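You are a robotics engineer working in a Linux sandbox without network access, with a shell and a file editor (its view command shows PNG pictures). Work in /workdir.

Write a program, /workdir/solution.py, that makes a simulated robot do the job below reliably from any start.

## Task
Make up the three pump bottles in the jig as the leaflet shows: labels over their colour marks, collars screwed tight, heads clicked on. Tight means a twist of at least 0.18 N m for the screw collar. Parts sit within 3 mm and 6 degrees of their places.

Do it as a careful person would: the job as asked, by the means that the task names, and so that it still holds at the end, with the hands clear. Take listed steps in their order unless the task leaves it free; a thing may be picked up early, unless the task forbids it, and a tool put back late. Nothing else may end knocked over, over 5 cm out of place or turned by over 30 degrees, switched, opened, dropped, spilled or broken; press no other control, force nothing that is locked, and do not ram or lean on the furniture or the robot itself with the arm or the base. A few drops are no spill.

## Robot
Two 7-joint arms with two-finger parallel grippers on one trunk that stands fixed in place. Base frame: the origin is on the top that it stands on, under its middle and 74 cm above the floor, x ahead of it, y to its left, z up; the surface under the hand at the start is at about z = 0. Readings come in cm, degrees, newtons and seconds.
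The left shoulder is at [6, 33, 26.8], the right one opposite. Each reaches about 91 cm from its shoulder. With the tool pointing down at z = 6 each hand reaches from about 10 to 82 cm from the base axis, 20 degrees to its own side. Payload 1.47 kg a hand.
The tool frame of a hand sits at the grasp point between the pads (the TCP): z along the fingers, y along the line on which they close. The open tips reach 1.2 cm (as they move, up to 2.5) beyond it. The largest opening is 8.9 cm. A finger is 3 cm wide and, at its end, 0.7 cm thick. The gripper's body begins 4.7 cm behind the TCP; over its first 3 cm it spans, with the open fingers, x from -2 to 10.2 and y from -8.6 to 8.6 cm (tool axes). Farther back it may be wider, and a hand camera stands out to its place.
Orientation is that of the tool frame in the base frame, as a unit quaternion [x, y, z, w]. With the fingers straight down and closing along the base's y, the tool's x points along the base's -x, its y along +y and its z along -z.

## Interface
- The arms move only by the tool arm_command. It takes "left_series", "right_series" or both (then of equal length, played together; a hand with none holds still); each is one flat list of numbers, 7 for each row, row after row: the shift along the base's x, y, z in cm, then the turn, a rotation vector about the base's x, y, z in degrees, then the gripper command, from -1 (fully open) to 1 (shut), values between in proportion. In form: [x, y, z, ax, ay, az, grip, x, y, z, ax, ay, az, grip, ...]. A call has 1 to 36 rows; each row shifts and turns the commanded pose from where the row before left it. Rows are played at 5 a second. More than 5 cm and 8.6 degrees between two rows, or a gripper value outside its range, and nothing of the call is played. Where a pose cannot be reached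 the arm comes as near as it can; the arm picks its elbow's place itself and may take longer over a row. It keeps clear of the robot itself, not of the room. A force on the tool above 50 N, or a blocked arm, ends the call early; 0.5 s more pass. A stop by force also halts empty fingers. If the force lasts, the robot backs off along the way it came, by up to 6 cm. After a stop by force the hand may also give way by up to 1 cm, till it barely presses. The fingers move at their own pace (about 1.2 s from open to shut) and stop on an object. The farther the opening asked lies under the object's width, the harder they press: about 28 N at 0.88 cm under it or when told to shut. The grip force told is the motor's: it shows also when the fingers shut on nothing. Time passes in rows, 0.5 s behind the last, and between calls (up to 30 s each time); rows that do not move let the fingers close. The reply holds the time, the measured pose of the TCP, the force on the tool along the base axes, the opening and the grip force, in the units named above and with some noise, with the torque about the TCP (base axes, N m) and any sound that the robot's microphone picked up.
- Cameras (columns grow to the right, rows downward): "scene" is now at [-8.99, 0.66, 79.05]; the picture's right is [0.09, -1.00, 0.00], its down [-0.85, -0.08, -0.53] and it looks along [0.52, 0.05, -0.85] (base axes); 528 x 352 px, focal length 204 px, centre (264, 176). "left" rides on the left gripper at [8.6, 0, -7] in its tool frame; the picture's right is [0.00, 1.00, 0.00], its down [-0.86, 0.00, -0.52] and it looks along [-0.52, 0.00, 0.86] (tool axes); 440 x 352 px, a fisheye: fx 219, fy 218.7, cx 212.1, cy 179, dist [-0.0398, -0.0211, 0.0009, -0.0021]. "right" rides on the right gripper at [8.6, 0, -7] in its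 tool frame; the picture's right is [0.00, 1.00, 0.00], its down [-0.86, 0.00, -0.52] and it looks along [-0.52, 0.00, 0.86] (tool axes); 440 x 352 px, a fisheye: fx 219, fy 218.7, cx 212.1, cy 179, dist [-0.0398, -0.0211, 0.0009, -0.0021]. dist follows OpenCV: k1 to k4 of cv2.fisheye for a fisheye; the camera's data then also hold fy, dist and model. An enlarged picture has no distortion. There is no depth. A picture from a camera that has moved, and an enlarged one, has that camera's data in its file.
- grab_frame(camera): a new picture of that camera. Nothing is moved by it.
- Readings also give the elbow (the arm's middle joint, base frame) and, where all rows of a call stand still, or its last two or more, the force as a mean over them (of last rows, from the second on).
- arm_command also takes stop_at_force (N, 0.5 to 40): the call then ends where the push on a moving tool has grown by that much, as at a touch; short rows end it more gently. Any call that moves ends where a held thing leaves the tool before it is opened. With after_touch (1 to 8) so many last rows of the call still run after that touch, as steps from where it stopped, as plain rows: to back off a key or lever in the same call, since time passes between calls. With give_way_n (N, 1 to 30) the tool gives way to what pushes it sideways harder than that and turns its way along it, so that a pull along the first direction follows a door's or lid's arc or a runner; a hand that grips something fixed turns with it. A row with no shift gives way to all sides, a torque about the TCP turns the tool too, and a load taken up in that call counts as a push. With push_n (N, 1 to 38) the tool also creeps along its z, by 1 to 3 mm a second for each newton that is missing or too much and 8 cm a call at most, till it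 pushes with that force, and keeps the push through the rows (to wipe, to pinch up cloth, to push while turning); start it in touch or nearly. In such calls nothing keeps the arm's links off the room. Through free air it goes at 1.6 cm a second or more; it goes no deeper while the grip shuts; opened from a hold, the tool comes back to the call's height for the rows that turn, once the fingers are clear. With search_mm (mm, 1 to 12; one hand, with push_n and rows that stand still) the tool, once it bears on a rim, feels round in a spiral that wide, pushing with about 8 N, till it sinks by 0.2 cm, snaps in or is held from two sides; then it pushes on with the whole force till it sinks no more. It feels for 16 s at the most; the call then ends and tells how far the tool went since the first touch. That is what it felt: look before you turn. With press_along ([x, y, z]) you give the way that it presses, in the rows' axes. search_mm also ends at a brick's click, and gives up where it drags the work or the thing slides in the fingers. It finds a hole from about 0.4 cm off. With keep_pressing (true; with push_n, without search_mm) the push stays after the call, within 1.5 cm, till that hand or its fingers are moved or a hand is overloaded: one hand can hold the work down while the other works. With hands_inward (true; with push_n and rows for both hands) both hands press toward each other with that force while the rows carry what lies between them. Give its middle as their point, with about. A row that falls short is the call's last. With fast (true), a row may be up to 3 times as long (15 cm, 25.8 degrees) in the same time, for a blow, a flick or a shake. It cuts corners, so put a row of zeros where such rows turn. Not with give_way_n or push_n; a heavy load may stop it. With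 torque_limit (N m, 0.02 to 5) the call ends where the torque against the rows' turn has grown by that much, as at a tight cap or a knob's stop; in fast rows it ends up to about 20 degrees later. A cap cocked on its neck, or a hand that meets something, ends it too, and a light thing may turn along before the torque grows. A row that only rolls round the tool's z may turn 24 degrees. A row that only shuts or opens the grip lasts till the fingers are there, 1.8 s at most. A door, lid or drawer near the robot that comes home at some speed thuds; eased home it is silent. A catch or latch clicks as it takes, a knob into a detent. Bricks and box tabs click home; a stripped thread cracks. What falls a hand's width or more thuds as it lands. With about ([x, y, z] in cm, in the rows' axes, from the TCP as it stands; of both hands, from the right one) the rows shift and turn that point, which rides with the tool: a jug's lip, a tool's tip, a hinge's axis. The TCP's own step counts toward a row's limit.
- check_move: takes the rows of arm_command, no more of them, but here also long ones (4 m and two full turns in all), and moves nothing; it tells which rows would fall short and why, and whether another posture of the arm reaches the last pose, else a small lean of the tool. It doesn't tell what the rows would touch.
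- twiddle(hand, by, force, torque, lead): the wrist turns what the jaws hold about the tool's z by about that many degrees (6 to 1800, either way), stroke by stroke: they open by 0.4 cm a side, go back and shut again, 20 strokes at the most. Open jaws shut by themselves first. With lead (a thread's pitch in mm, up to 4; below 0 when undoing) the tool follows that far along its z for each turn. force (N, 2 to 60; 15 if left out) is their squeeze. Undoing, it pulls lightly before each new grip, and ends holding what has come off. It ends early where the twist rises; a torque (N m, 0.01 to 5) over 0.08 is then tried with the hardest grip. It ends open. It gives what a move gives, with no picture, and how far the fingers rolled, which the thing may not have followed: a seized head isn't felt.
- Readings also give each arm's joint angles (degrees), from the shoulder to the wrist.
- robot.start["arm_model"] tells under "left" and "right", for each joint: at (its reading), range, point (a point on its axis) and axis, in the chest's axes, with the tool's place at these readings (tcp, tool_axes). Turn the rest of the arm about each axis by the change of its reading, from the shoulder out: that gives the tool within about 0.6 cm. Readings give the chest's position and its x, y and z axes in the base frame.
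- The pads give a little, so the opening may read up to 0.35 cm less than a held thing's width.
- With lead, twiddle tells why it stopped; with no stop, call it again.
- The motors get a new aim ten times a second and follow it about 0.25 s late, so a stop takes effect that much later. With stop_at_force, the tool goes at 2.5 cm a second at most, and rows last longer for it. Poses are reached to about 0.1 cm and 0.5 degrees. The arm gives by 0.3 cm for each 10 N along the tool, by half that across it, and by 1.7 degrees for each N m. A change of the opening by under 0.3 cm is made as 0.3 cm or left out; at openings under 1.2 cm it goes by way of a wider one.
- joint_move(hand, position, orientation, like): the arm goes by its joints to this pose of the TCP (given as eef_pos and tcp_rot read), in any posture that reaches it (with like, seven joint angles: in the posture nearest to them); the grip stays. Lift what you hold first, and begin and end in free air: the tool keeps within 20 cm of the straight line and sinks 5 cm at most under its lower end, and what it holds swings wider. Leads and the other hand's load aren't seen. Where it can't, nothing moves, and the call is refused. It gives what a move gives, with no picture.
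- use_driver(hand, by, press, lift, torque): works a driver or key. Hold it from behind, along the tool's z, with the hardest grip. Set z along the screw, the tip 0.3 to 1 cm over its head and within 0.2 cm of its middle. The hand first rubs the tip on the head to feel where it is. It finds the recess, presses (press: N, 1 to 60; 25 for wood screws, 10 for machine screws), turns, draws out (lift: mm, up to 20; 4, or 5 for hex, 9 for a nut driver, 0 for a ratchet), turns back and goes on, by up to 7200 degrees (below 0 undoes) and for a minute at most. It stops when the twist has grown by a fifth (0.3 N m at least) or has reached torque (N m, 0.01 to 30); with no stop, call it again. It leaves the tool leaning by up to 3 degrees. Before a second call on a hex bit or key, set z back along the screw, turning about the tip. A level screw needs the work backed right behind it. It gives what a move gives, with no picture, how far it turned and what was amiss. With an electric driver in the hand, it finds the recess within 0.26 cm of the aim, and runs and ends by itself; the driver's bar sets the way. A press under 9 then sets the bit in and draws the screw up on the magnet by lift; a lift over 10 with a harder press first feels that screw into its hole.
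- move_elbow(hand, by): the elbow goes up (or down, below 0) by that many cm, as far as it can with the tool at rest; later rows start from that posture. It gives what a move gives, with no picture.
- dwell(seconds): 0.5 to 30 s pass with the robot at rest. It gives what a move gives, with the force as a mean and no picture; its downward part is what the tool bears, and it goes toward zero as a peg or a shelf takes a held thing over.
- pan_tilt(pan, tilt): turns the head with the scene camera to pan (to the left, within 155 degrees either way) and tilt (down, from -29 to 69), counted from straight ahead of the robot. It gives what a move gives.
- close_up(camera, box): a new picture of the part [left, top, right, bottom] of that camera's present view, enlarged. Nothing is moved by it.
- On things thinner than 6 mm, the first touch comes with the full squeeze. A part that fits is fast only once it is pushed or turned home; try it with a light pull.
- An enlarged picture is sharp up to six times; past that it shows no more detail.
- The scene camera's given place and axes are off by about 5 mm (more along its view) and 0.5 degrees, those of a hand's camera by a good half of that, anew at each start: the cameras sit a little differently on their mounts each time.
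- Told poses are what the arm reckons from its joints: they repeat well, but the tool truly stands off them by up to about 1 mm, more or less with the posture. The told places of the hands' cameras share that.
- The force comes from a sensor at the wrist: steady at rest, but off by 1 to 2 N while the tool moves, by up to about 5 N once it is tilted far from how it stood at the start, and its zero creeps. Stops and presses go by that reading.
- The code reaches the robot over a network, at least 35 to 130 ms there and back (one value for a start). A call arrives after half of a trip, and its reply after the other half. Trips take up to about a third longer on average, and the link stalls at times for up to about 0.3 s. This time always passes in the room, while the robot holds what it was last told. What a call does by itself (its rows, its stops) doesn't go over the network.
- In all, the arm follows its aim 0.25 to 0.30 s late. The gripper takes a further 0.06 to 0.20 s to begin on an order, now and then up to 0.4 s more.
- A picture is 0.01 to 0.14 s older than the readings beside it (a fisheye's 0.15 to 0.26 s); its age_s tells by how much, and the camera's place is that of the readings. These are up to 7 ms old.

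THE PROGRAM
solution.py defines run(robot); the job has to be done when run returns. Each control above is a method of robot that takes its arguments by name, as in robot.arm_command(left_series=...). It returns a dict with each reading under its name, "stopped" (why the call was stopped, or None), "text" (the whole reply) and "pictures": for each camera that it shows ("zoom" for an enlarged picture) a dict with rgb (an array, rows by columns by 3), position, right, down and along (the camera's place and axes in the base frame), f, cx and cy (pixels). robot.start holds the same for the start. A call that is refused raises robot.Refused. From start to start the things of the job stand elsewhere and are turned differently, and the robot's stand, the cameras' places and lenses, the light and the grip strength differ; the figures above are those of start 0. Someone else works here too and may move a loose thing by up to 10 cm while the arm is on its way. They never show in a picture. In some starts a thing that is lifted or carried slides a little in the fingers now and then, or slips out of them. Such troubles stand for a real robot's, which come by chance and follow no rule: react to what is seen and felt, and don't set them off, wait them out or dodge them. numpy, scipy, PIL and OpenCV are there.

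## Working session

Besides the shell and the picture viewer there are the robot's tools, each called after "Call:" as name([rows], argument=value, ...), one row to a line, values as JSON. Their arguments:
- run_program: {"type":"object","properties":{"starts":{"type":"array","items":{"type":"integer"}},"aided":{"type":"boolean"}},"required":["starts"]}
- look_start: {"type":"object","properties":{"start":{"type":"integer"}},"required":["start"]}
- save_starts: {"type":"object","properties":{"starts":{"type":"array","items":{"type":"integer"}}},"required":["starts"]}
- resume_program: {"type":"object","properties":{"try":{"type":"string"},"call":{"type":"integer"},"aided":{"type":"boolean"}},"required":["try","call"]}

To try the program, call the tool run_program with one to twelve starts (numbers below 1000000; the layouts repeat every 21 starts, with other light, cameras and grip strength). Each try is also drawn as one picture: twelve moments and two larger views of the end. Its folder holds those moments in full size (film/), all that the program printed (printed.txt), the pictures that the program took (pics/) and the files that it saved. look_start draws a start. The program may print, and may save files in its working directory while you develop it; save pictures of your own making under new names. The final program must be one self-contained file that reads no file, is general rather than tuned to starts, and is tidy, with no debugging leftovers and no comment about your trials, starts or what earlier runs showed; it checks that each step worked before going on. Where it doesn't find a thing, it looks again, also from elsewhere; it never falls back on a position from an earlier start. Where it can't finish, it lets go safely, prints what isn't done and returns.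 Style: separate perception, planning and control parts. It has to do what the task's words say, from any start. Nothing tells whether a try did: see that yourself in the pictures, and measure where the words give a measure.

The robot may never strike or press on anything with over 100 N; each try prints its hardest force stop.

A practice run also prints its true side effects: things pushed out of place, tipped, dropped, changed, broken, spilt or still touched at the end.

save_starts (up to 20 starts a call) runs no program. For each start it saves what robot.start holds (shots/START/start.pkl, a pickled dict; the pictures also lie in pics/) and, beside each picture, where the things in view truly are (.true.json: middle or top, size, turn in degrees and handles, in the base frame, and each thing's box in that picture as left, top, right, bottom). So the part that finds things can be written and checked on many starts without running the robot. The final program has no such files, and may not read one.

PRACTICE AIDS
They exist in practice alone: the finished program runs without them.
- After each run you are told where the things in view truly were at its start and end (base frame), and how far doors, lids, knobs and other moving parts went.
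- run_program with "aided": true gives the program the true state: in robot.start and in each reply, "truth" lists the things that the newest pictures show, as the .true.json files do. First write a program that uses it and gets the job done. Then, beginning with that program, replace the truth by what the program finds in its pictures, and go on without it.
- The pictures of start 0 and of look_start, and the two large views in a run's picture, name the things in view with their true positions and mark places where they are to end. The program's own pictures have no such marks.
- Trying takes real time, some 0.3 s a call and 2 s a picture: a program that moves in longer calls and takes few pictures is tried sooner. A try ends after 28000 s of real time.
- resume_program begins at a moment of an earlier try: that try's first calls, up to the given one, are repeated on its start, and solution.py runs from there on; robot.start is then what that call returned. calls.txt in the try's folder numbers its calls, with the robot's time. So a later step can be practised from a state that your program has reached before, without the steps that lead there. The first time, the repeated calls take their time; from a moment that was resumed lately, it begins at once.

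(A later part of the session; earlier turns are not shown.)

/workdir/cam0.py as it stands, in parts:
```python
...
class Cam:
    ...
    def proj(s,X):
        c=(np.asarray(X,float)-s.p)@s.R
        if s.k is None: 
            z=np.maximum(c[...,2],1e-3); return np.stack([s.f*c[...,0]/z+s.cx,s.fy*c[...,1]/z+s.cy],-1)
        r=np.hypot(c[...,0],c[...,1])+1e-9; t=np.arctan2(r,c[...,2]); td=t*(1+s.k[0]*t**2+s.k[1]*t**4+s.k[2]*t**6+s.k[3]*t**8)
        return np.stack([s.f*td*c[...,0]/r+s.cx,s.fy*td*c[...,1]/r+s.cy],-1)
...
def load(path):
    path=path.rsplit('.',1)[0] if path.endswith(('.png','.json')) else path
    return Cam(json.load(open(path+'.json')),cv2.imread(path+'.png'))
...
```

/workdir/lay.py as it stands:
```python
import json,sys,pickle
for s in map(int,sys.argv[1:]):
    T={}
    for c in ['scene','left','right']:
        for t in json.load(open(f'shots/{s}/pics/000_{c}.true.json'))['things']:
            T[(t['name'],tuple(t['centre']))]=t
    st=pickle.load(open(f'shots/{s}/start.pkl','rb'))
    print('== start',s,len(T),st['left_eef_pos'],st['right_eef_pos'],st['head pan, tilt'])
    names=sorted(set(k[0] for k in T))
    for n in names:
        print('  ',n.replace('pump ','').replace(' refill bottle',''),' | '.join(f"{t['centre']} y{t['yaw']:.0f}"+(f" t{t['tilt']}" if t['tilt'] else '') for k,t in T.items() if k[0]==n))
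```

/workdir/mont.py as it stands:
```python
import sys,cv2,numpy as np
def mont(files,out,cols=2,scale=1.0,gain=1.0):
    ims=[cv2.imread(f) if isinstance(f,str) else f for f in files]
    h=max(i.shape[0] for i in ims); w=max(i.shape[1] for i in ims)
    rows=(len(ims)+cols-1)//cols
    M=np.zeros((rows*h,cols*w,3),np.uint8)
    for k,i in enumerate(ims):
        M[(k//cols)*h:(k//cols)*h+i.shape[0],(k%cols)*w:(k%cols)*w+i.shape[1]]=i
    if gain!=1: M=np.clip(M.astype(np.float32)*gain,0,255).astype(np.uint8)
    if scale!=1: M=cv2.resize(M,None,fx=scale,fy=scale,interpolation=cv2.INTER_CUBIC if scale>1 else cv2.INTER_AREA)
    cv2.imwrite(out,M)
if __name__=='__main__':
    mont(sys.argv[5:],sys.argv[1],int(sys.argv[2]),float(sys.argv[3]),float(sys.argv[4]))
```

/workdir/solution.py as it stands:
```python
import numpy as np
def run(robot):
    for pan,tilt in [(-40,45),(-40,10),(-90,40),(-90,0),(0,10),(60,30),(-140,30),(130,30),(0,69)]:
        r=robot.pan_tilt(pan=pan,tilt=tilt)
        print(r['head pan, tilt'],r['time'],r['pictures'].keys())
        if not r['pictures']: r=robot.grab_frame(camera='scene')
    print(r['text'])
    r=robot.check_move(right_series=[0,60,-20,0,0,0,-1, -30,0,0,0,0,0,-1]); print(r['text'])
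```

View /workdir/v/c.png

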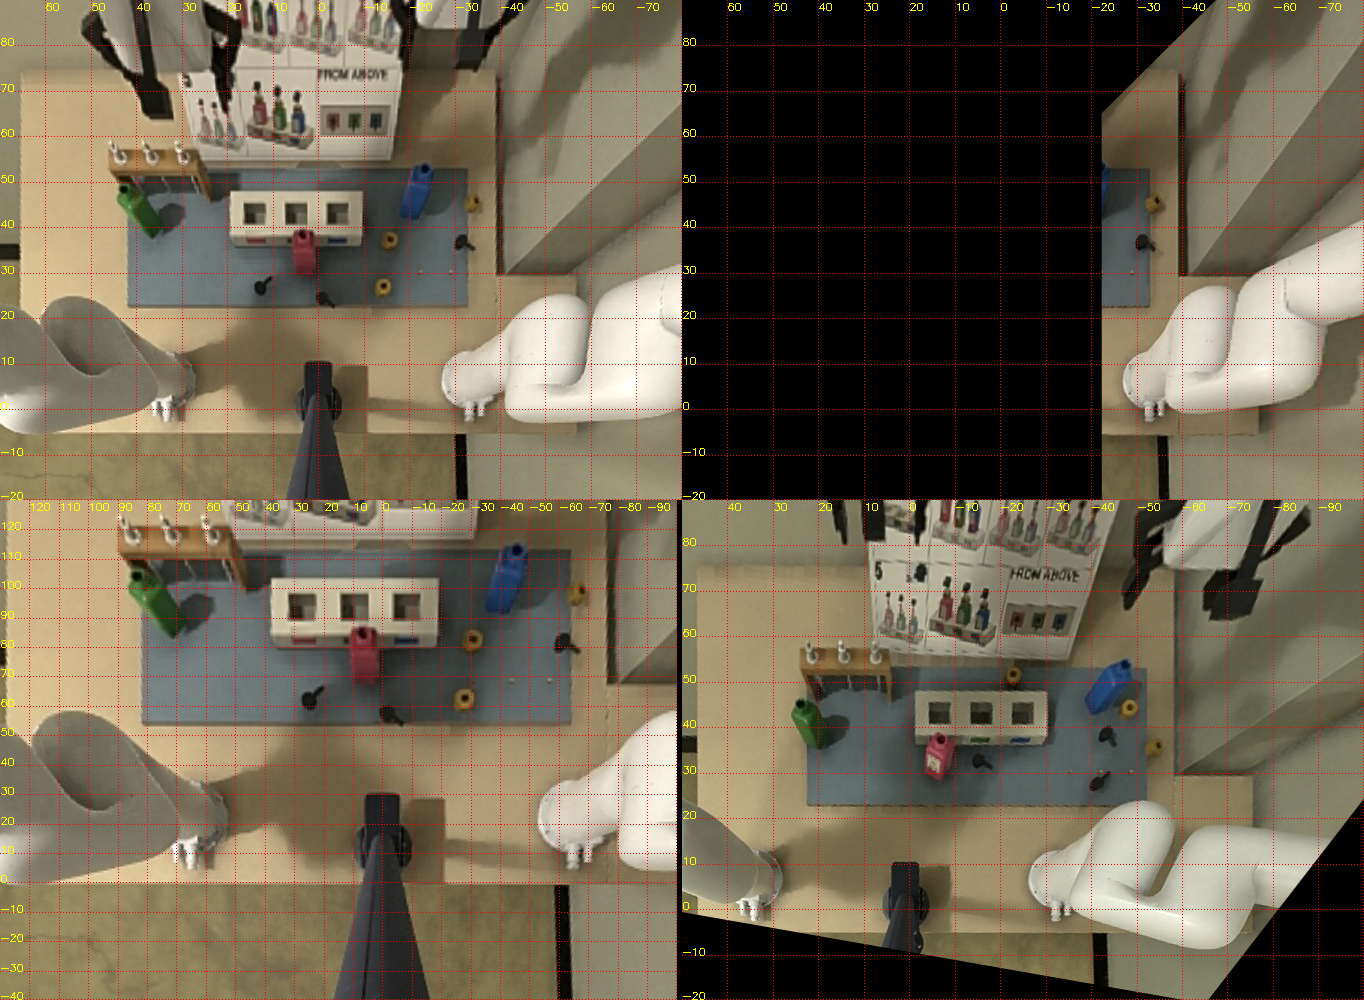

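```bash
mkdir -p /workdir/src; cd /workdir
cat > src/a_geom.py <<'E'
import itertools
import math

import cv2
import numpy as np
from scipy.spatial.transform import Rotation

UP = np.array([0.0, 0.0, 1.0])


def unit(v):
    v = np.asarray(v, float)
    return v / np.maximum(np.linalg.norm(v, axis=-1, keepdims=True), 1e-12)


def turn(axis, degrees):
    return Rotation.from_rotvec(unit(axis) * math.radians(degrees)).as_matrix()


def rot_log(R):
    return Rotation.from_matrix(R).as_rotvec()


def rot_exp(v):
    return Rotation.from_rotvec(v).as_matrix()


def pose(R=None, p=(0, 0, 0)):
    T = np.eye(4)
    if R is not None:
        T[:3, :3] = R
    T[:3, 3] = p
    return T


def inverse(T):
    return pose(T[:3, :3].T, -T[:3, :3].T @ T[:3, 3])


def apply(T, points):
    return np.asarray(points, float) @ T[:3, :3].T + T[:3, 3]


def shifted(T, by):
    return pose(T[:3, :3], T[:3, 3] + by)


def between(A, B, s):
    """The pose a fraction s along the straight way from A to B."""
    spin = rot_log(B[:3, :3] @ A[:3, :3].T)
    return pose(rot_exp(spin * s) @ A[:3, :3], A[:3, 3] + (B[:3, 3] - A[:3, 3]) * s)


def gap(A, B):
    """Distance (cm) and angle (degrees) between two poses."""
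    return (float(np.linalg.norm(A[:3, 3] - B[:3, 3])),
            math.degrees(np.linalg.norm(rot_log(A[:3, :3] @ B[:3, :3].T))))


def angle(a, b):
    return math.degrees(math.acos(float(np.clip(unit(a) @ unit(b), -1, 1))))


def axes(z, x):
    """A rotation with the given z axis and its x axis as near to x as can be."""
    z = unit(z)
    y = unit(np.cross(z, x))
    return np.column_stack([np.cross(y, z), y, z])


def level(degrees):
    return np.array([math.cos(math.radians(degrees)), math.sin(math.radians(degrees)), 0.0])


def bearing(v):
    return math.degrees(math.atan2(v[1], v[0]))


def wrap(degrees, period=360.0):
    return (degrees + period / 2) % period - period / 2
E
cat > src/k_kin.py <<'E'
class Kinematics:
    """An arm's joints. Link frames coincide with the base axes when all joints read zero."""

    def __init__(self, model, chest):
        self.limits = np.radians(model["range"])
        self.points = np.array(model["point"]) + chest
        self._set_axes(unit(model["axis"]))
        self.rest = pose(np.array(model["tool_axes"]).T, np.array(model["tcp"]) + chest)
        frames = self.frames(-np.radians([model["at"]]))[0]
        self.points = np.array([apply(frames[i], self.points[i]) for i in range(7)])
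        self._set_axes(np.array([frames[i, :3, :3] @ self.axes[i] for i in range(7)]))
        self.rest = frames[7] @ self.rest
        self.shoulder = self.points[0]

    def _set_axes(self, joint_axes):
        self.axes = joint_axes
        self.skew = np.array([np.cross(np.eye(3), a) for a in joint_axes])
        self.skew2 = self.skew @ self.skew

    def frames(self, Q):
        """Poses of the fixed foot and the seven links, for each row of joint angles."""
        steps = np.zeros((len(Q), 7, 4, 4))
        R = np.eye(3) + np.sin(Q)[..., None, None] * self.skew + (1 - np.cos(Q))[..., None, None] * self.skew2
        steps[..., :3, :3] = R
        steps[..., :3, 3] = self.points - (R @ self.points[..., None])[..., 0]
        steps[..., 3, 3] = 1
        frames = np.empty((len(Q), 8, 4, 4))
        frames[:, 0] = np.eye(4)
        for i in range(7):
            frames[:, i + 1] = frames[:, i] @ steps[:, i]
        return frames

    def tool(self, Q):
        return self.frames(Q)[:, 7] @ self.rest

    def _step(self, Q, goals, damping):
        frames = self.frames(Q)
        tool = frames[:, 7] @ self.rest
        A = (frames[:, :7, :3, :3] @ self.axes[..., None])[..., 0]
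        P = (frames[:, :7, :3, :3] @ self.points[..., None])[..., 0] + frames[:, :7, :3, 3]
        J = np.concatenate([np.cross(A, tool[:, None, :3, 3] - P) / 30, A], axis=2)
        error = np.concatenate([(goals[..., :3, 3] - tool[:, :3, 3]) / 30,
                                rot_log(goals[..., :3, :3] @ tool[:, :3, :3].transpose(0, 2, 1))], axis=1)
        weights = np.linalg.solve(J.transpose(0, 2, 1) @ J + damping * np.eye(6), error[..., None])
        return (J @ weights)[..., 0], np.linalg.norm(error, axis=1)

    def solve(self, goals, seeds, rounds=40):
        """Joint angles near each seed that reach its goal, and which of them do."""
        Q = np.array(seeds, float)
        for _ in range(rounds):
            step, error = self._step(Q, goals, 2e-3)
            step *= np.minimum(1, 0.5 / (np.abs(step).max(axis=1, keepdims=True) + 1e-9))
            Q += step
            Q[:, 6] = (Q[:, 6] + np.pi) % (2 * np.pi) - np.pi
            Q = np.clip(Q, self.limits[:, 0], self.limits[:, 1])
        return Q, self._step(Q, goals, 2e-3)[1] < 1e-3

    def follow(self, Q, paths):
        """The joint angles that the controller passes through along each path of close poses."""
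        Q = np.array(Q, float)
        trace, good = [], np.ones(len(Q), bool)
        for k in range(paths.shape[1]):
            before = Q
            for _ in range(3):
                step, error = self._step(Q, paths[:, k], 1e-5)
                Q = Q + np.clip(step, -0.5, 0.5)
            good &= (error < 3e-3) & (np.abs(Q - before).max(axis=1) < 0.45)
            trace.append(Q)
        return np.stack(trace, axis=1), good

    def slack(self, Q):
        """Degrees left to the nearest joint limit."""
        return np.degrees(np.minimum(Q - self.limits[:, 0], self.limits[:, 1] - Q).min(axis=-1))
E
cat > exp_util.py <<'E'
import pickle, time
np.set_printoptions(precision=2,suppress=True,linewidth=170)
def DOWN(yaw=180): return axes(-UP,level(yaw))
class X:
    def __init__(s,robot):
        s.robot=robot; s.r=robot.start; s.log=[]
        s.kin={h:Kinematics(robot.start['arm_model'][h],np.array(robot.start['chest position'])) for h in ('left','right')} if 'arm_model' in robot.start else None
        s.g={h:1-2*s.r[h+'_grip_width']/8.9 for h in ('left','right')}
    def T(s,h): return pose(Rotation.from_quat(s.r[h+'_tcp_rot']).as_matrix(),s.r[h+'_eef_pos'])
    def q(s,h): return np.radians(s.r[h+'_joint angles'])
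    def rec(s,r):
        s.r=r; s.log.append({k:v for k,v in r.items() if k!='pictures'}); return r
    def move(s,h,T,step=4,ang=8,hold=0,**kw):
        A=s.T(h); d,a=gap(A,T); n=max(1,math.ceil(max(d/step,a/ang)))
        row=list((T[:3,3]-A[:3,3])/n)+list(np.degrees(rot_log(T[:3,:3]@A[:3,:3].T))/n)+[float(np.clip(s.g[h],-1,1))]
        pred=s.kin[h].follow([s.q(h)],np.array([[between(A,T,(k+1)/(2*n)) for k in range(2*n)]]))[0][0,-1]
        s.rec(s.robot.arm_command(**{h+'_series':row*n+([0]*6+row[-1:])*hold},**kw))
        print('move',h,s.r['time'],'err',np.round(gap(s.T(h),T),2),'q',np.degrees(s.q(h)),'dq',np.degrees(s.q(h)-pred),'F',s.r[h+'_force'],s.r['stopped'])
    def grip(s,h,w):
        s.g[h]=float(np.clip(1-2*w/8.9,-1,1)); s.rec(s.robot.arm_command(**{h+'_series':[0]*6+[s.g[h]]})); print('grip',h,w,s.r[h+'_grip_width'],s.r[h+'_grasp_force'],s.r['time'])
    def jm(s,h,T,j3=0):
        k=s.kin[h]; b=bearing(T[:3,3]-T[:3,2]*20-k.shoulder)*(1 if h=='right' else -1)
        seeds=np.radians([[b,-10,j3,110,j5,80,j7] for j7 in (-120,0,120) for j5 in (0,-70,70)])
        Q,ok=k.solve(T,seeds); Q=Q[ok]; q=Q[np.argmin(np.abs(Q[:,2]-math.radians(j3))+.3*np.abs(Q[:,4]))]
        try: s.rec(s.robot.joint_move(hand=h,position=list(T[:3,3]),orientation=list(Rotation.from_matrix(T[:3,:3]).as_quat()),like=list(np.degrees(q))))
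        except s.robot.Refused as e: print('REFUSED',e); return
        print('jm',h,s.r['time'],'err',np.round(gap(s.T(h),T),2),'q',np.degrees(s.q(h)),'dq',np.degrees(s.q(h)-q),s.r['stopped'])
    def shot(s,c,name,box=None):
        r=s.robot.grab_frame(camera=c) if box is None else s.robot.close_up(camera=c,box=[float(b) for b in box])
        p=r['pictures'][c if box is None else 'zoom']
        pickle.dump(dict(pic=p,state=s.log[-1] if s.log else None,truth=r.get('truth')),open(name+'.pkl','wb')); return p
E
cat > exp1.py <<'E'
def run(robot):
    x=X(robot); t0=time.time()
    x.jm('left',pose(DOWN(),[38,30,30])); print(x.r['text'])
    x.jm('right',pose(DOWN(),[38,-20,30]))
    x.move('right',pose(DOWN(),[39,-3,24]))
    x.move('right',pose(DOWN(-90),[39,-3,24]))
    x.move('right',pose(DOWN(-90),[22,-3,24]))
    x.move('right',pose(DOWN(-120),[25,-25,24]))
    x.move('right',pose(DOWN(180),[45,-25,24]))
    x.move('right',pose(turn([1,0,0],-30)@DOWN(180),[45,-25,24]))
    x.move('right',pose(DOWN(180),[38,-20,30]))
    x.shot('scene','s0')
    x.move('left',pose(DOWN(180),[20,55,24]))
    x.move('left',pose(DOWN(90),[55,45,24]))
    x.move('left',pose(DOWN(170),[35,10,24]))
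    x.shot('scene','s1')
    x.rec(robot.move_elbow(hand='left',by=-5)); print(x.r['left_joint angles'],x.r['left_elbow'],x.r['time'])
    x.rec(robot.move_elbow(hand='left',by=15)); print(x.r['left_joint angles'],x.r['left_elbow'],x.r['time'])
    # handover-like pose
    x.jm('left',pose(axes([0,-1,0],UP),[35,14,28]))
    x.jm('right',pose(axes([0,1,0],UP),[35,-4,28]))
    x.shot('scene','s2'); x.shot('left','l2'); x.shot('right','r2')
    x.move('left',pose(axes([0,-1,0],[-1,0,0]),[35,14,28]))
    x.shot('scene','s3'); x.shot('left','l3'); x.shot('right','r3')
    x.jm('right',pose(DOWN(180),[38,-20,30]))
    x.jm('left',pose(axes([0,-1,-.01],[-.6,0,.8]),[30,3,40]))
    x.shot('scene','s4',[180,40,356,157])
    x.grip('left',4.4);x.shot('scene','s5',[180,40,356,157])
    x.grip('left',1.2);x.shot('scene','s6',[180,40,356,157])
    x.move('left',pose(axes([0,-1,-.01],[.8,0,.6]),[30,3,40]));x.shot('scene','s7',[180,40,356,157])
    print('real',time.time()-t0)
E
cat src/a_geom.py src/k_kin.py exp_util.py exp1.py > solution.py
```

```text
(no output)
```

Call:
run_program(starts=[0])

```text
start 0: the program ran to its end; ended at 52 s after 34 calls; force stops 0; side effects: none; picture: runs/006_start0/film.png
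truly, at the start (base frame, cm): pink refill bottle middle [30.7, 2.8, 6.3], turned 91.0 degrees; pump insert middle [46.0, 37.5, 7.7], turned -90.0 degrees; green refill bottle middle [39.2, 36.2, 6.3], turned 52.0 degrees; pump insert middle [46.0, 31.5, 7.7], turned -90.0 degrees; blue refill bottle middle [42.9, -20.0, 6.3], turned 77.0 degrees; pump insert middle [46.0, 25.5, 7.7], turned -90.0 degrees; screw collar middle [35.3, -15.2, 1.8], turned 165.0 degrees; pump head middle [25.7, 11.5, 2.2], turned 42.0 degrees; screw collar middle [25.4, -13.8, 1.8], turned -81.0 degrees; pump head middle [22.2, -1.6, 2.2], turned -37.0 degrees; screw collar middle [43.7, -33.1, 1.6], turned 171.0 degrees; pump head middle [34.2, -31.1, 2.2], turned -35.0 degrees; bottle jig middle [39.0, 4.5, 3.1], turned -90.0 degrees; pump kit board middle [37.0, 4.5, 5.2], turned -90.0 degrees; pump bottle leaflet middle [63.6, 5.2, 13.3], turned -90.0 degrees
truly, at the end (base frame, cm): pink refill bottle middle [30.7, 2.8, 6.3], turned 91.0 degrees; pump insert middle [46.0, 37.5, 7.7], turned -90.0 degrees; green refill bottle middle [39.2, 36.2, 6.3], turned 52.0 degrees; pump insert middle [46.0, 31.5, 7.7], turned -90.0 degrees; blue refill bottle middle [42.9, -20.0, 6.3], turned 77.0 degrees; pump insert middle [46.0, 25.5, 7.7], turned -90.0 degrees; screw collar middle [35.3, -15.2, 1.8], turned 165.0 degrees; pump head middle [25.7, 11.5, 2.2], turned 42.0 degrees; screw collar middle [25.4, -13.8, 1.8], turned -81.0 degrees; pump head middle [22.2, -1.6, 2.2], turned -37.0 degrees; screw collar middle [43.7, -33.1, 1.6], turned 171.0 degrees; pump head middle [34.2, -31.1, 2.2], turned -35.0 degrees; bottle jig middle [39.0, 4.5, 3.1], turned -90.0 degrees; pump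 kit board middle [37.0, 4.5, 5.2], turned -90.0 degrees; pump bottle leaflet middle [63.6, 5.2, 13.3], turned -90.0 degrees
57.4  131.6  -33.9   74.5 -136.8] dq [ 26.02  44.58 -19.84 -21.87   4.36 -28.45  30.25] F [-0.3, -0.1, -0.1] stopped in row 3 (right hand): the arm was blocked (forearm on something outside); the commanded pose is now the measured one
move right 14.4 err [22.22 30.94] q [ 114.7  -37.2  -57.2  131.7  -34.    74.8 -136.5] dq [21.45  7.71  7.6   4.96  6.53 -4.67 -2.23] F [-0.4, -0.2, 0.0] stopped in row 2 (right hand): the arm was blocked (forearm on something outside); the commanded pose is now the measured one
move right 17.0 err [0.1  0.26] q [ 106.2  -17.7  -72.3  120.4  -40.2   87.7 -132.8] dq [-0.07  0.58 -0.06 -0.09  0.38 -0.31 -0.44] F [0.3, -1.0, 0.5] None
move right 19.3 err [2.49 7.69] q [  91.   -38.6  -50.8  125.7  -34.3   88.1 -128.1] dq [-1.13  9.09 -2.   -1.91 -0.48 -0.47 -3.63] F [0.3, -0.4, 0.1] stopped in row 4 (right hand): the arm was blocked (forearm on something outside); the commanded pose is now the measured one
move left 22.3 err [0.13 0.16] q [  32.4  -91.4  -45.5  144.1  -52.3  115.5 -175.2] dq [ 46.36 -37.68 -12.57  -5.7  -25.89  35.35  34.87] F [0.2, -0.4, -0.1] None
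move left 24.9 err [21.1 52.3] q [  98.3 -115.8  -32.2  129.   -73.5  150.1 -175.2] dq [ -4.72 -41.66  37.19  27.43  -3.94  44.03  64.39] F [0.1, 0.0, -0.1] None
move left 27.7 err [0.08 0.37] q [134.8 -77.5 -58.7 128.2 -59.6 105.4 -99.1] dq [-4.3   6.27 -2.08  0.54  3.55 -6.11 -2.92] F [1.5, 0.0, 0.3] None
[140.3, -85.9, -55.9, 127.6, -64.2, 113.3, -95.3] [31.09, 48.2, 31.81] 28.8
[118.8, -53.4, -60.6, 131.1, -44.5, 84.6, -112.4] [20.61, 50.08, 46.3] 30.1
jm left 33.4 err [0.06 0.16] q [  -8.9  -14.1   -4.   156.5   79.2   96.9 -142.7] dq [-0.78 -0.19  0.79  0.17  0.07  0.06  0.3 ] None
jm right 36.8 err [0.06 0.1 ] q [  14.5  -14.5   -4.2  156.8   97.7   82.7 -142.9] dq [ 0.35 -0.03 -0.25 -0.08  0.08 -0.26  0.1 ] None
move left 40.2 err [0.12 0.28] q [  71.5  -92.5  -88.8  164.    -3.3   34.4 -175.6] dq [ 78.62 -78.55 -83.05   7.65 -82.35 -62.22  57.35] F [0.8, 0.0, -1.3] None
jm right 43.1 err [0.09 0.26] q [  20.7  -26.3    1.   130.2    0.5   75.8 -158.5] dq [ 0.75 -0.19 -0.77  0.11 -0.3  -0.21  0.17] None
jm left 45.8 err [0.04 0.24] q [  18.9  -43.1   -1.   159.1   96.9   73.  -153.9] dq [ 0.19 -0.18  0.07  0.06 -0.03 -0.38  0.13] None
grip left 4.4 4.37 0.1 47.5
grip left 1.2 1.15 0.0 48.9
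move left 52.0 err [0.03 0.08] q [ 22.  -43.1  -3.4 159.   96.3  71.3 -64.2] dq [ 0.13 -0.1  -0.02 -0.    0.07 -0.08  0.04] F [0.8, 0.1, -1.7] None
real 30.815942525863647
```

```bash
cd /workdir; head -42 runs/006_start0/printed.txt | cut -c1-260; ls runs/006_start0
```

```text
jm left 1.8 err [0.03 0.11] q [   4.7  -31.     0.5  133.7    0.3   77.4 -175. ] dq [-0.37 -0.04  0.27  0.06  0.18  0.08 -0.24] None
time: 1.8
left_eef_pos: [37.98, 30.02, 30.01]
left_tcp_rot: [0.001, 1.0, 0.0, 0.0]
left_force: [0.1, -0.2, -0.1]
left_wrist_torque: [0.03, 0.02, 0.0]
left_grip_width: 8.88
left_grasp_force: 0.2
left_joint angles: [4.7, -31.0, 0.5, 133.7, 0.3, 77.4, -175.0]
left_elbow: [-4.6, 33.8, 54.62]
right_eef_pos: [43.23, -16.61, 30.33]
right_tcp_rot: [0.001, 1.0, 0.0, 0.0]
right_force: [0.0, 0.0, 0.0]
right_wrist_torque: [0.0, 0.0, 0.0]
right_grip_width: 8.88
right_grasp_force: 0.1
right_joint angles: [82.6, -23.4, -49.4, 118.5, -18.0, 77.8, -140.3]
right_elbow: [8.9, -41.91, 55.0]
chest position: [0.0, -0.0, 26.81]
chest axes: [[1.0, 0.0, 0.0], [0.0, 1.0, 0.0], [0.0, 0.0, 1.0]]
head pan, tilt: [5.4, 58.3]
jm right 3.8 err [0.11 0.38] q [  21.2  -26.1    0.9  130.2    0.3   75.9 -158.4] dq [ 1.25  0.01 -0.87  0.11 -0.5  -0.11  0.27] None
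move right 6.1 err [0.19 0.23] q [  28.4   -5.2   13.3  120.3    1.3   64.7 -138.7] dq [ 0.67 -0.18 -0.8  -0.11 -0.06  0.24  0.11] F [-0.4, -0.1, 0.3] None
move right 9.9 err [ 0.73 90.46] q [ 126.7  -26.5  -74.5  119.7  -28.    71.  -115.5] dq [ 94.68 -21.56 -84.45  -0.71 -28.95   6.54 112.98] F [0.0, -0.1, 0.0] stopped in row 1 (right hand): the arm was blocked (forearm on something outside); the commanded pose
move right 12.6 err [11.95 63.06] q [ 120.6  -31.6  -62.8  126.7  -30.8   72.4 -134.8] dq [-12.49  20.49  -8.61  -9.92   9.38 -10.16  36.29] F [-0.2, 0.0, -0.3] stopped in row 6 (right hand): the arm was blocked (forearm on something outside); the commanded po
move right 13.6 err [20.3  28.74] q [ 115.2  -37.3  -57.4  131.6  -33.9   74.5 -136.8] dq [ 26.02  44.58 -19.84 -21.87   4.36 -28.45  30.25] F [-0.3, -0.1, -0.1] stopped in row 3 (right hand): the arm was blocked (forearm on something outside); the commanded p
move right 14.4 err [22.22 30.94] q [ 114.7  -37.2  -57.2  131.7  -34.    74.8 -136.5] dq [21.45  7.71  7.6   4.96  6.53 -4.67 -2.23] F [-0.4, -0.2, 0.0] stopped in row 2 (right hand): the arm was blocked (forearm on something outside); the commanded pose is n
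move right 17.0 err [0.1  0.26] q [ 106.2  -17.7  -72.3  120.4  -40.2   87.7 -132.8] dq [-0.07  0.58 -0.06 -0.09  0.38 -0.31 -0.44] F [0.3, -1.0, 0.5] None
move right 19.3 err [2.49 7.69] q [  91.   -38.6  -50.8  125.7  -34.3   88.1 -128.1] dq [-1.13  9.09 -2.   -1.91 -0.48 -0.47 -3.63] F [0.3, -0.4, 0.1] stopped in row 4 (right hand): the arm was blocked (forearm on something outside); the commanded pose is now 
move left 22.3 err [0.13 0.16] q [  32.4  -91.4  -45.5  144.1  -52.3  115.5 -175.2] dq [ 46.36 -37.68 -12.57  -5.7  -25.89  35.35  34.87] F [0.2, -0.4, -0.1] None
move left 24.9 err [21.1 52.3] q [  98.3 -115.8  -32.2  129.   -73.5  150.1 -175.2] dq [ -4.72 -41.66  37.19  27.43  -3.94  44.03  64.39] F [0.1, 0.0, -0.1] None
move left 27.7 err [0.08 0.37] q [134.8 -77.5 -58.7 128.2 -59.6 105.4 -99.1] dq [-4.3   6.27 -2.08  0.54  3.55 -6.11 -2.92] F [1.5, 0.0, 0.3] None
[140.3, -85.9, -55.9, 127.6, -64.2, 113.3, -95.3] [31.09, 48.2, 31.81] 28.8
[118.8, -53.4, -60.6, 131.1, -44.5, 84.6, -112.4] [20.61, 50.08, 46.3] 30.1
jm left 33.4 err [0.06 0.16] q [  -8.9  -14.1   -4.   156.5   79.2   96.9 -142.7] dq [-0.78 -0.19  0.79  0.17  0.07  0.06  0.3 ] None
jm right 36.8 err [0.06 0.1 ] q [  14.5  -14.5   -4.2  156.8   97.7   82.7 -142.9] dq [ 0.35 -0.03 -0.25 -0.08  0.08 -0.26  0.1 ] None
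move left 40.2 err [0.12 0.28] q [  71.5  -92.5  -88.8  164.    -3.3   34.4 -175.6] dq [ 78.62 -78.55 -83.05   7.65 -82.35 -62.22  57.35] F [0.8, 0.0, -1.3] None
jm right 43.1 err [0.09 0.26] q [  20.7  -26.3    1.   130.2    0.5   75.8 -158.5] dq [ 0.75 -0.19 -0.77  0.11 -0.3  -0.21  0.17] None
jm left 45.8 err [0.04 0.24] q [  18.9  -43.1   -1.   159.1   96.9   73.  -153.9] dq [ 0.19 -0.18  0.07  0.06 -0.03 -0.38  0.13] None
grip left 4.4 4.37 0.1 47.5
grip left 1.2 1.15 0.0 48.9
move left 52.0 err [0.03 0.08] q [ 22.  -43.1  -3.4 159.   96.3  71.3 -64.2] dq [ 0.13 -0.1  -0.02 -0.    0.07 -0.08  0.04] F [0.8, 0.1, -1.7] None
calls.txt
film
film.png
l2.pkl
l3.pkl
pics
printed.txt
r2.pkl
r3.pkl
s0.pkl
s1.pkl
s2.pkl
s3.pkl
s4.pkl
s5.pkl
s6.pkl
s7.pkl
solution.py
```

```bash
cd /workdir
cat > ov.py <<'E'
import pickle,sys
exec(open('src/a_geom.py').read()); exec(open('src/k_kin.py').read())
from cam0 import Cam; from mont import mont
st=pickle.load(open('shots/0/start.pkl','rb'))
K={h:Kinematics(st['arm_model'][h],np.array(st['chest position'])) for h in ('left','right')}
# link, from, to, radius (zero config, relative to arm foot)
LINKS=[(0,(0,0,2),(0,0,14),5.6),
(1,(0,0,18),(0,0,22),5.0),(1,(0,0,26.8),(0,0,26.8),5.5),
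(2,(0,-1,26.8),(0,7,26.8),5.2),(2,(0,7,26.8),(0,5,37),4.8),(2,(0,3,38),(0,0,45),5.0),
(3,(0,0,46),(2,0,51),4.8),(3,(5.25,-2,56.1),(5.25,0,56.1),5.0),
(4,(5.25,0,56.1),(5.25,6,56.1),4.8),(4,(5.25,6,56.1),(0,4,64),4.5),(4,(-2.5,1,66),(-2.5,0,73),4.5),
(5,(-2.5,0,73),(-2.5,0,80),4.4),(5,(-2.5,2,82),(-2.5,5,90.4),3.5),
(6,(-2.5,0,90.4),(-10.1,0,88),4.6),(6,(-10.1,0,86),(-10.1,0,98),4.4),
(7,(-10.1,0,100),(-10.1,0,105),4.0)]
def draw(d,links,sc=2):
    c=Cam(d['pic']); im=cv2.resize(np.ascontiguousarray(d['pic']['rgb'][...,::-1]),None,fx=sc,fy=sc,interpolation=cv2.INTER_CUBIC); im=np.clip(im*1.4,0,255).astype(np.uint8)
    for h in K:
        F=K[h].frames(np.radians([d['state'][h+'_joint angles']]))[0]; foot=K[h].shoulder*[1,1,0]
        for l,a,b,r in links:
            ends=apply(F[l],np.array([a,b])+foot); sp=unit(np.random.RandomState(0).randn(400,3))*r
            P=np.vstack([ends[0]+sp,ends[1]+sp])
            if ((P-c.p)@c.R[:,2]).min()<1: continue
            cv2.polylines(im,[cv2.convexHull((c.proj(P)*sc).astype(np.int32))],True,[(255,0,0),(0,160,0),(0,0,255)][l%3],1)
    return im
if __name__=='__main__':
    mont([draw(pickle.load(open(f'runs/006_start0/{n}.pkl','rb')),LINKS,1.5) for n in ['s0','s1','s2','s3']],'v/a.png',2)
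E
python3 ov.py
```

```text
(no output)
```

View /workdir/v/a.png

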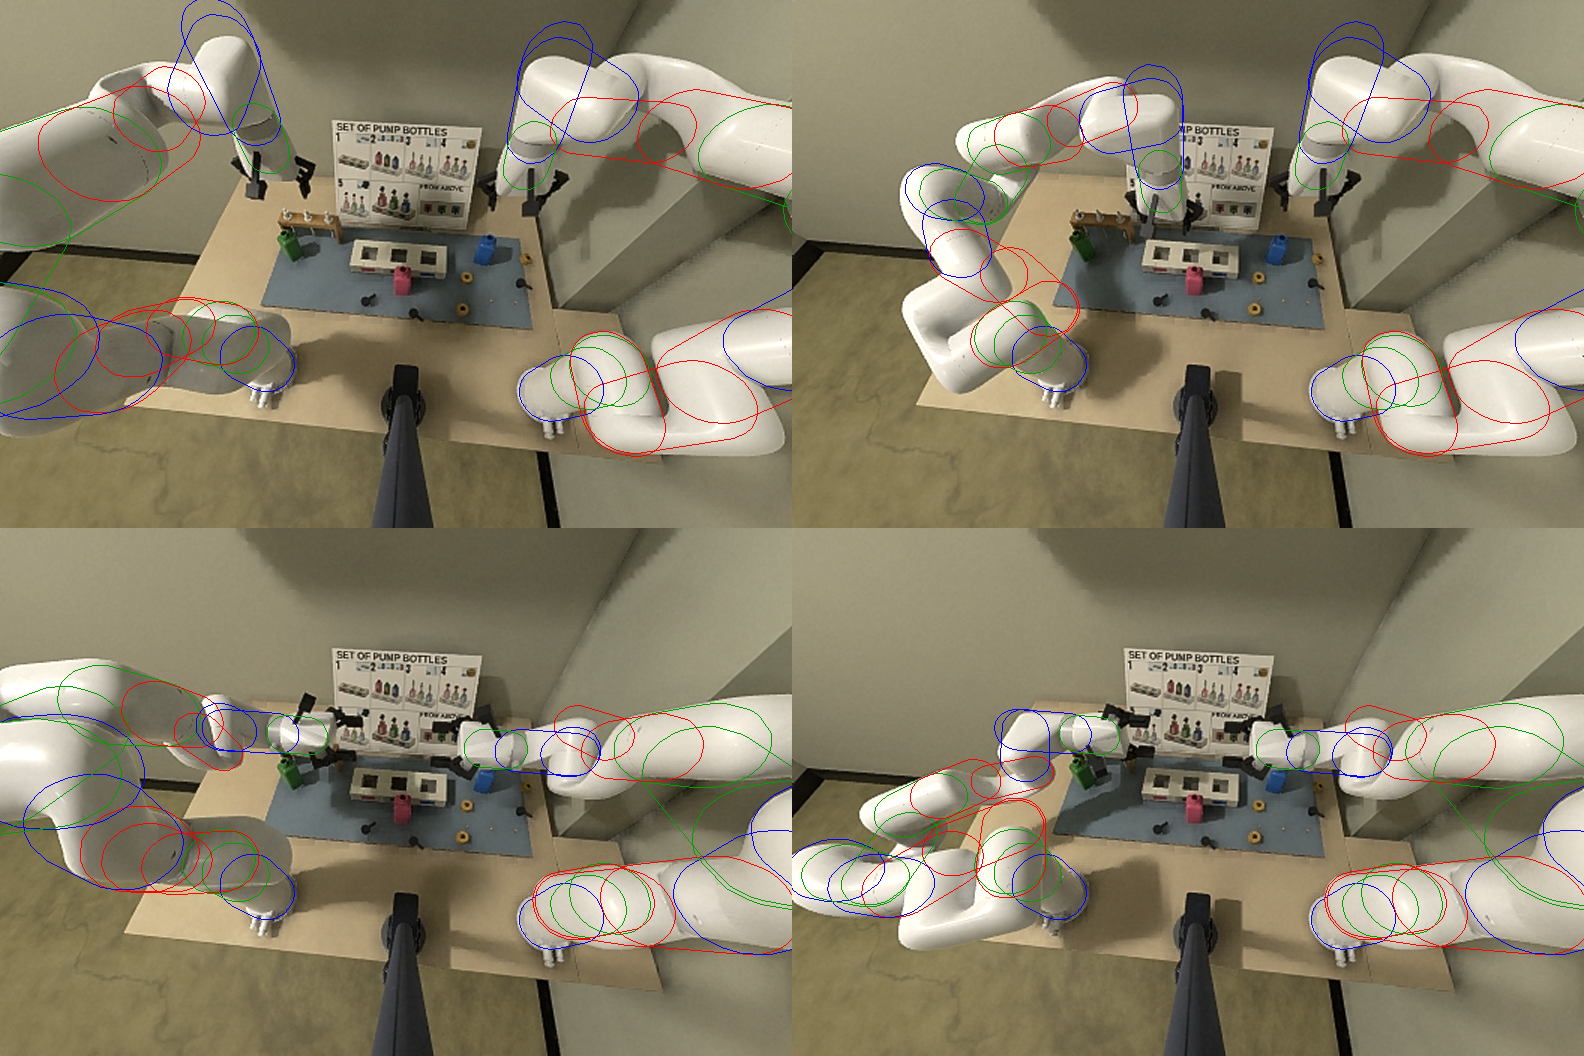

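```bash
cd /workdir; cat > exp2.py <<'E'
def run(robot):
    x=X(robot); k=x.kin['left']; rs=np.random.RandomState(1)
    x.jm('right',pose(DOWN(0),[35,-36,30]))
    robot.pan_tilt(pan=50,tilt=38)
    def safe(q0,q1):
        Q=q0+(q1-q0)*np.linspace(0,1,15)[:,None]; F=k.frames(Q); T=F[:,7]@k.rest
        P=np.concatenate([np.einsum('nij,j->ni',F[:,i,:3,:3],k.points[i])+F[:,i,:3,3] for i in (3,4,6)]+[T[:,:3,3]])
        return P[:,2].min()>26 and P[:,0].max()<52 and P[:,1].min()>-5 and T[:,0,3].min()>12 and np.linalg.norm(T[:,:2,3]-[6,33],axis=1).min()>20
    n=0
    while n<44:
        q=np.radians([rs.uniform(-110,80),rs.uniform(-50,40),rs.uniform(-70,70),rs.uniform(70,140),rs.uniform(-150,150),rs.uniform(-20,130),rs.uniform(-160,160)])
        T=k.tool(q[None])[0]
        if T[2,3]>62 or not safe(x.q('left'),q): continue
        try: x.rec(robot.joint_move(hand='left',position=list(T[:3,3]),orientation=list(Rotation.from_matrix(T[:3,:3]).as_quat()),like=list(np.degrees(q))))
        except robot.Refused as e: print(np.degrees(q),e); continue
        if np.abs(np.degrees(x.q('left')-q)).max()>3 or x.r['stopped']: print('dq',np.degrees(x.q('left')-q),x.r['stopped'])
        x.shot('scene',f'h{n}'); n+=1
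E
cat src/a_geom.py src/k_kin.py exp_util.py exp2.py > solution.py
python3 - <<'E'
import pickle,numpy as np
from mont import mont
mont([np.ascontiguousarray(pickle.load(open(f'runs/006_start0/{n}.pkl','rb'))['pic']['rgb'][...,::-1]) for n in ['s4','s5','s6','s7','l2','r3']],'v/b.png',3,1,1.4)
E
```

```text
(no output)
```

Call:
run_program(starts=[5])

```text
start 5: the program ran to its end; ended at 163 s after 96 calls; force stops 0; side effects: none; picture: runs/007_start5/film.png
truly, at the start (base frame, cm): pink refill bottle middle [22.0, -9.7, 6.3], turned -7.0 degrees; pump insert middle [41.0, 12.5, 7.7], turned -90.0 degrees; green refill bottle middle [43.7, 24.1, 2.2], turned 24.0 degrees; pump insert middle [41.0, 6.5, 7.7], turned -90.0 degrees; blue refill bottle middle [45.0, -39.5, 6.3], turned -50.0 degrees; pump insert middle [41.0, 0.5, 7.7], turned -90.0 degrees; screw collar middle [43.3, -18.3, 1.8], turned 172.0 degrees; pump head middle [46.2, -24.6, 2.2], turned 166.0 degrees; screw collar middle [38.5, -39.5, 1.8], turned -10.0 degrees; pump head middle [39.0, -51.9, 2.2], turned 7.0 degrees; screw collar middle [16.0, -41.5, 1.5], turned -143.0 degrees; pump head middle [18.7, -56.1, 2.2], turned 55.0 degrees; pump bottle leaflet middle [59.5, -21.4, 13.3], turned -89.0 degrees; bottle jig middle [34.0, -20.5, 3.1], turned -90.0 degrees; pump kit board middle [32.0, -20.5, 5.2], turned -90.0 degrees
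truly, at the end (base frame, cm): pink refill bottle middle [22.0, -9.7, 6.3], turned -7.0 degrees; pump insert middle [41.0, 12.5, 7.7], turned -90.0 degrees; green refill bottle middle [43.7, 24.1, 2.2], turned 24.0 degrees; pump insert middle [41.0, 6.5, 7.7], turned -90.0 degrees; blue refill bottle middle [45.0, -39.5, 6.3], turned -50.0 degrees; pump insert middle [41.0, 0.5, 7.7], turned -90.0 degrees; screw collar middle [43.3, -18.3, 1.8], turned 172.0 degrees; pump head middle [46.2, -24.6, 2.2], turned 166.0 degrees; screw collar middle [38.5, -39.5, 1.8], turned -10.0 degrees; pump head middle [39.0, -51.9, 2.2], turned 7.0 degrees; screw collar middle [16.0, -41.5, 1.5], turned -143.0 degrees; pump head middle [18.7, -56.1, 2.2], turned 55.0 degrees; bottle jig middle [34.0, -20.5, 3.1], turned -90.0 degrees; pump kit board middle [32.0, -20.5, 5.2], turned -90.0 degrees; pump bottle leaflet middle [59.5, -21.4, 13.3], turned -89.0 degrees
jm right 3.9 err [0.04 0.23] q [ -5.1 -37.1  -0.6 137.7  -0.4  79.4  -5.7] dq [ 0.3   0.12 -0.23 -0.03 -0.17 -0.09 -0.05] None
dq [-4.   -0.49  3.33  0.33  0.59 -0.91 -0.08] None
[-62.06  16.94 -42.64 110.7  141.01 107.02 -83.25] it found no way there; nothing moved
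dq [-3.62  1.81  1.46 -0.23  2.07 -2.42  0.11] None
[ 65.71 -26.3  -60.77 121.45  81.65 116.17 138.23] it found no way there; nothing moved
dq [ 75.05  -8.79 -56.55  -4.83  -5.55 -27.7  -26.29] None
[ -34.97   36.69  -45.65   78.84 -109.48   55.85 -153.11] it found no way there; nothing moved
dq [ 3.21  1.29 -0.51  0.16 -2.11 -0.19  1.75] None
dq [ 4.29  1.01 -1.83  0.09 -2.68 -1.45  2.22] None
[ -44.32    3.61   13.86  113.1  -132.25   92.55  143.43] it found no way there; nothing moved
[-23.61   2.91 -33.02  91.37 -38.5   16.67  27.06] it found no way there; nothing moved
dq [-3.47 -0.3   3.63 -0.36 -0.58 -0.34  0.04] None
dq [ 3.3  -0.61 -3.77  0.29  0.39 -0.37 -0.74] None
[  47.62   -1.5     5.89  127.76 -140.4   111.69 -148.92] it found no way there; nothing moved
dq [ 3.3   0.27 -2.35 -0.18 -1.12  1.14  0.58] None
dq [ 2.52 -0.71 -1.65  0.99  2.91  1.59 -3.78] None
dq [ 3.48  0.1  -3.58 -0.04 -0.57 -0.21  0.6 ] None
dq [-11.93  -0.13  12.14  -0.08   0.51  -0.43  -1.05] None
dq [ 3.57  0.45 -1.86  1.75  6.06  1.8  -6.66] None
dq [-3.03 -0.86  3.89 -0.17 -0.89 -0.72  0.03] None
dq [  9.53  -0.81 -10.44   0.04   1.2    0.    -0.79] None
dq [ 1.04 -0.08 -0.72  0.75  3.23  0.82 -3.86] None
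```

View /workdir/v/b.png

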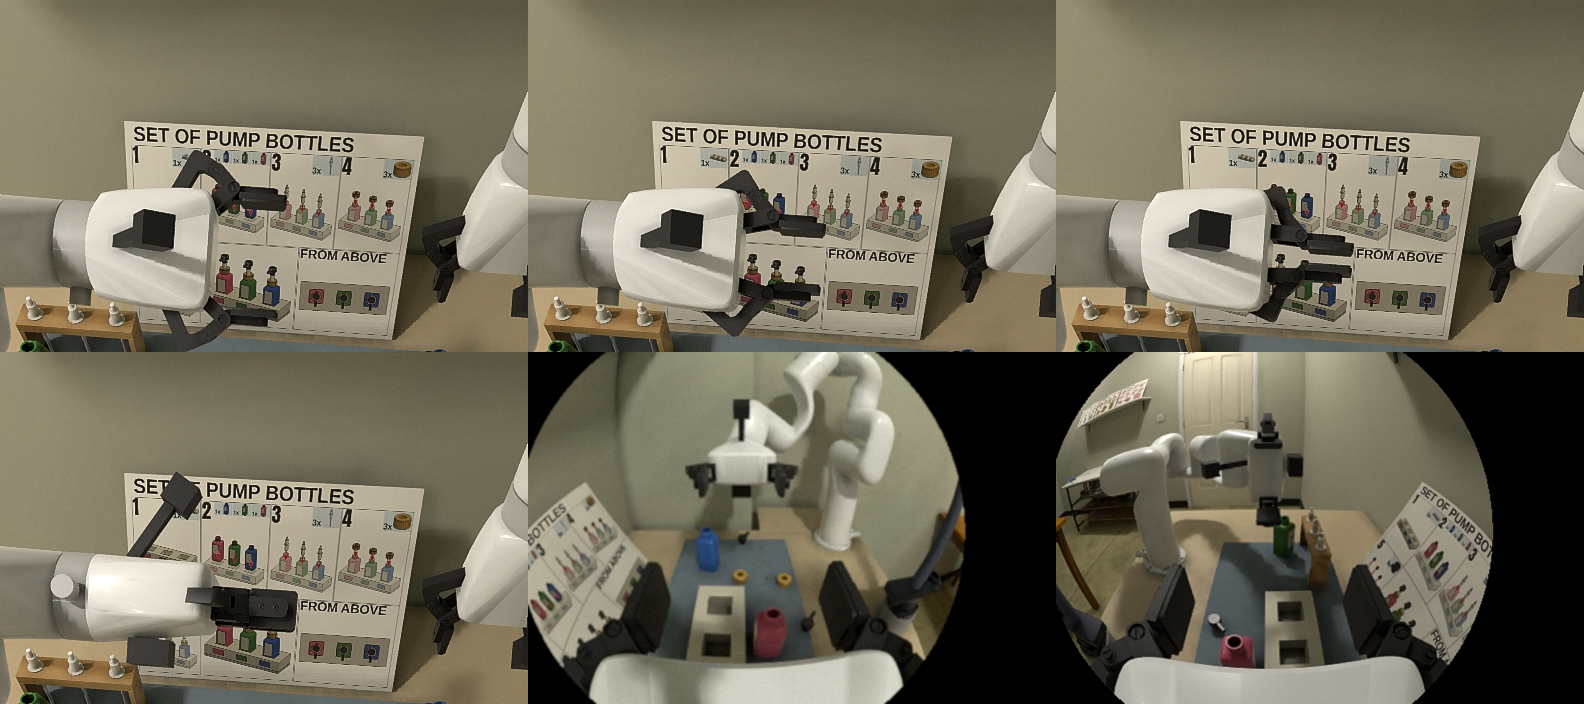

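```bash
cd /workdir; cat > carve.py <<'E'
from ov import *
D=[pickle.load(open(f'runs/007_start5/h{i}.pkl','rb')) for i in range(44)]
I=np.array([cv2.GaussianBlur(d['pic']['rgb'],(0,0),0.7) for d in D]).astype(np.float32)
# arm is neutral white or black; the background is yellowish
ch=(I[...,2]+8)/(I[...,0]+8)
bg=np.percentile(ch,25,axis=0); lum=I.mean(-1); bl=np.median(lum,0)
fg=(ch>np.minimum(bg+0.055,0.88))|(lum<0.4*bl)|(lum>bl*1.25+10)|(lum<45)
fg=np.array([cv2.morphologyEx(m.astype(np.uint8),cv2.MORPH_CLOSE,np.ones((3,3))) for m in fg])
k=K['left']; foot=k.shoulder*[1,1,0]
F=k.frames(np.radians([d['state']['left_joint angles'] for d in D]))
tiles=[]
for l,z0,z1,xc in [(1,10,36,0),(2,18,52,0),(3,40,66,2),(4,48,80,1),(5,68,98,-2),(6,82,104,-6),(7,94,120,-10)]:
    r=0.5; xs=np.arange(xc-14,xc+14,r); ys=np.arange(-14,14,r); zs=np.arange(z0,z0+34,r)
    G=np.stack(np.meshgrid(xs,ys,zs,indexing='ij'),-1).reshape(-1,3); out=np.zeros(len(G)); seen=np.zeros(len(G))
    for i,d in enumerate(D):
        c=Cam(d['pic']); P=apply(F[i,l],G+foot); uv=np.round(c.proj(P)).astype(int); ok=(uv[:,0]>=0)&(uv[:,0]<528)&(uv[:,1]>=0)&(uv[:,1]<352)
        seen+=ok; out[ok]+=1-fg[i][uv[ok,1],uv[ok,0]]
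    V=((out<=0.1*seen)&(seen>5)).reshape(len(xs),len(ys),len(zs))
    col=[]
    for ax,hs in ((1,xs),(0,ys)):
        im=cv2.resize((np.minimum(V.sum(ax)*25,255)).astype(np.uint8).T[::-1],None,fx=4,fy=4,interpolation=0); im=cv2.cvtColor(im,8)
        for z in np.arange(math.ceil(z0/5)*5,z0+34,5): y=int(im.shape[0]-1-(z-z0)*8-2); im[y,::3]=(0,0,255); cv2.putText(im,f'{z:g}',(0,y),0,.35,(0,200,255))
        for h in np.arange(math.ceil(hs[0]/5)*5,hs[-1],5): x=int((h-hs[0])*8+2); im[::3,x]=(0,0,255); cv2.putText(im,f'{h:g}',(x,10),0,.35,(0,200,255))
        cv2.putText(im,f'L{l} '+'yx'[ax],(150,260),0,.5,(0,255,0)); col.append(im)
    tiles.append(np.vstack(col))
cv2.imwrite('v/a.png',np.hstack(tiles))
# gripper ortho
T_=[]
for n,plane,off in [('s4','y',0),('s5','y',0),('s6','y',0),('s7','x',0)]:
    d=pickle.load(open(f'runs/006_start0/{n}.pkl','rb')); c=Cam(d['pic']); s=d['state']; T=pose(Rotation.from_quat(s['left_tcp_rot']).as_matrix(),s['left_eef_pos'])
    zs=np.arange(-20,4,1/16); us=np.arange(12,-10,-1/16); U,Z=np.meshgrid(us,zs,indexing='ij'); O=np.zeros_like(U)+off
    uv=c.proj(apply(T,np.stack([O,U,Z] if plane=='y' else [U,O,Z],-1))).astype(np.float32)
    im=np.clip(cv2.remap(d['pic']['rgb'][...,::-1].copy(),uv[...,0],uv[...,1],1)*1.6,0,255).astype(np.uint8)
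    for u in range(-8,12,2): y=int((12-u)*16); im[y,::3]=(0,0,255); cv2.putText(im,str(u),(0,y),0,.35,(255,0,0))
    for z in range(-18,4,2): x=int((z+20)*16); im[::3,x]=(0,0,255); cv2.putText(im,str(z),(x,10),0,.35,(255,0,0))
    T_.append(im)
cv2.imwrite('v/b.png',np.hstack(T_))
E
python3 carve.py
```

```text
(no output)
```

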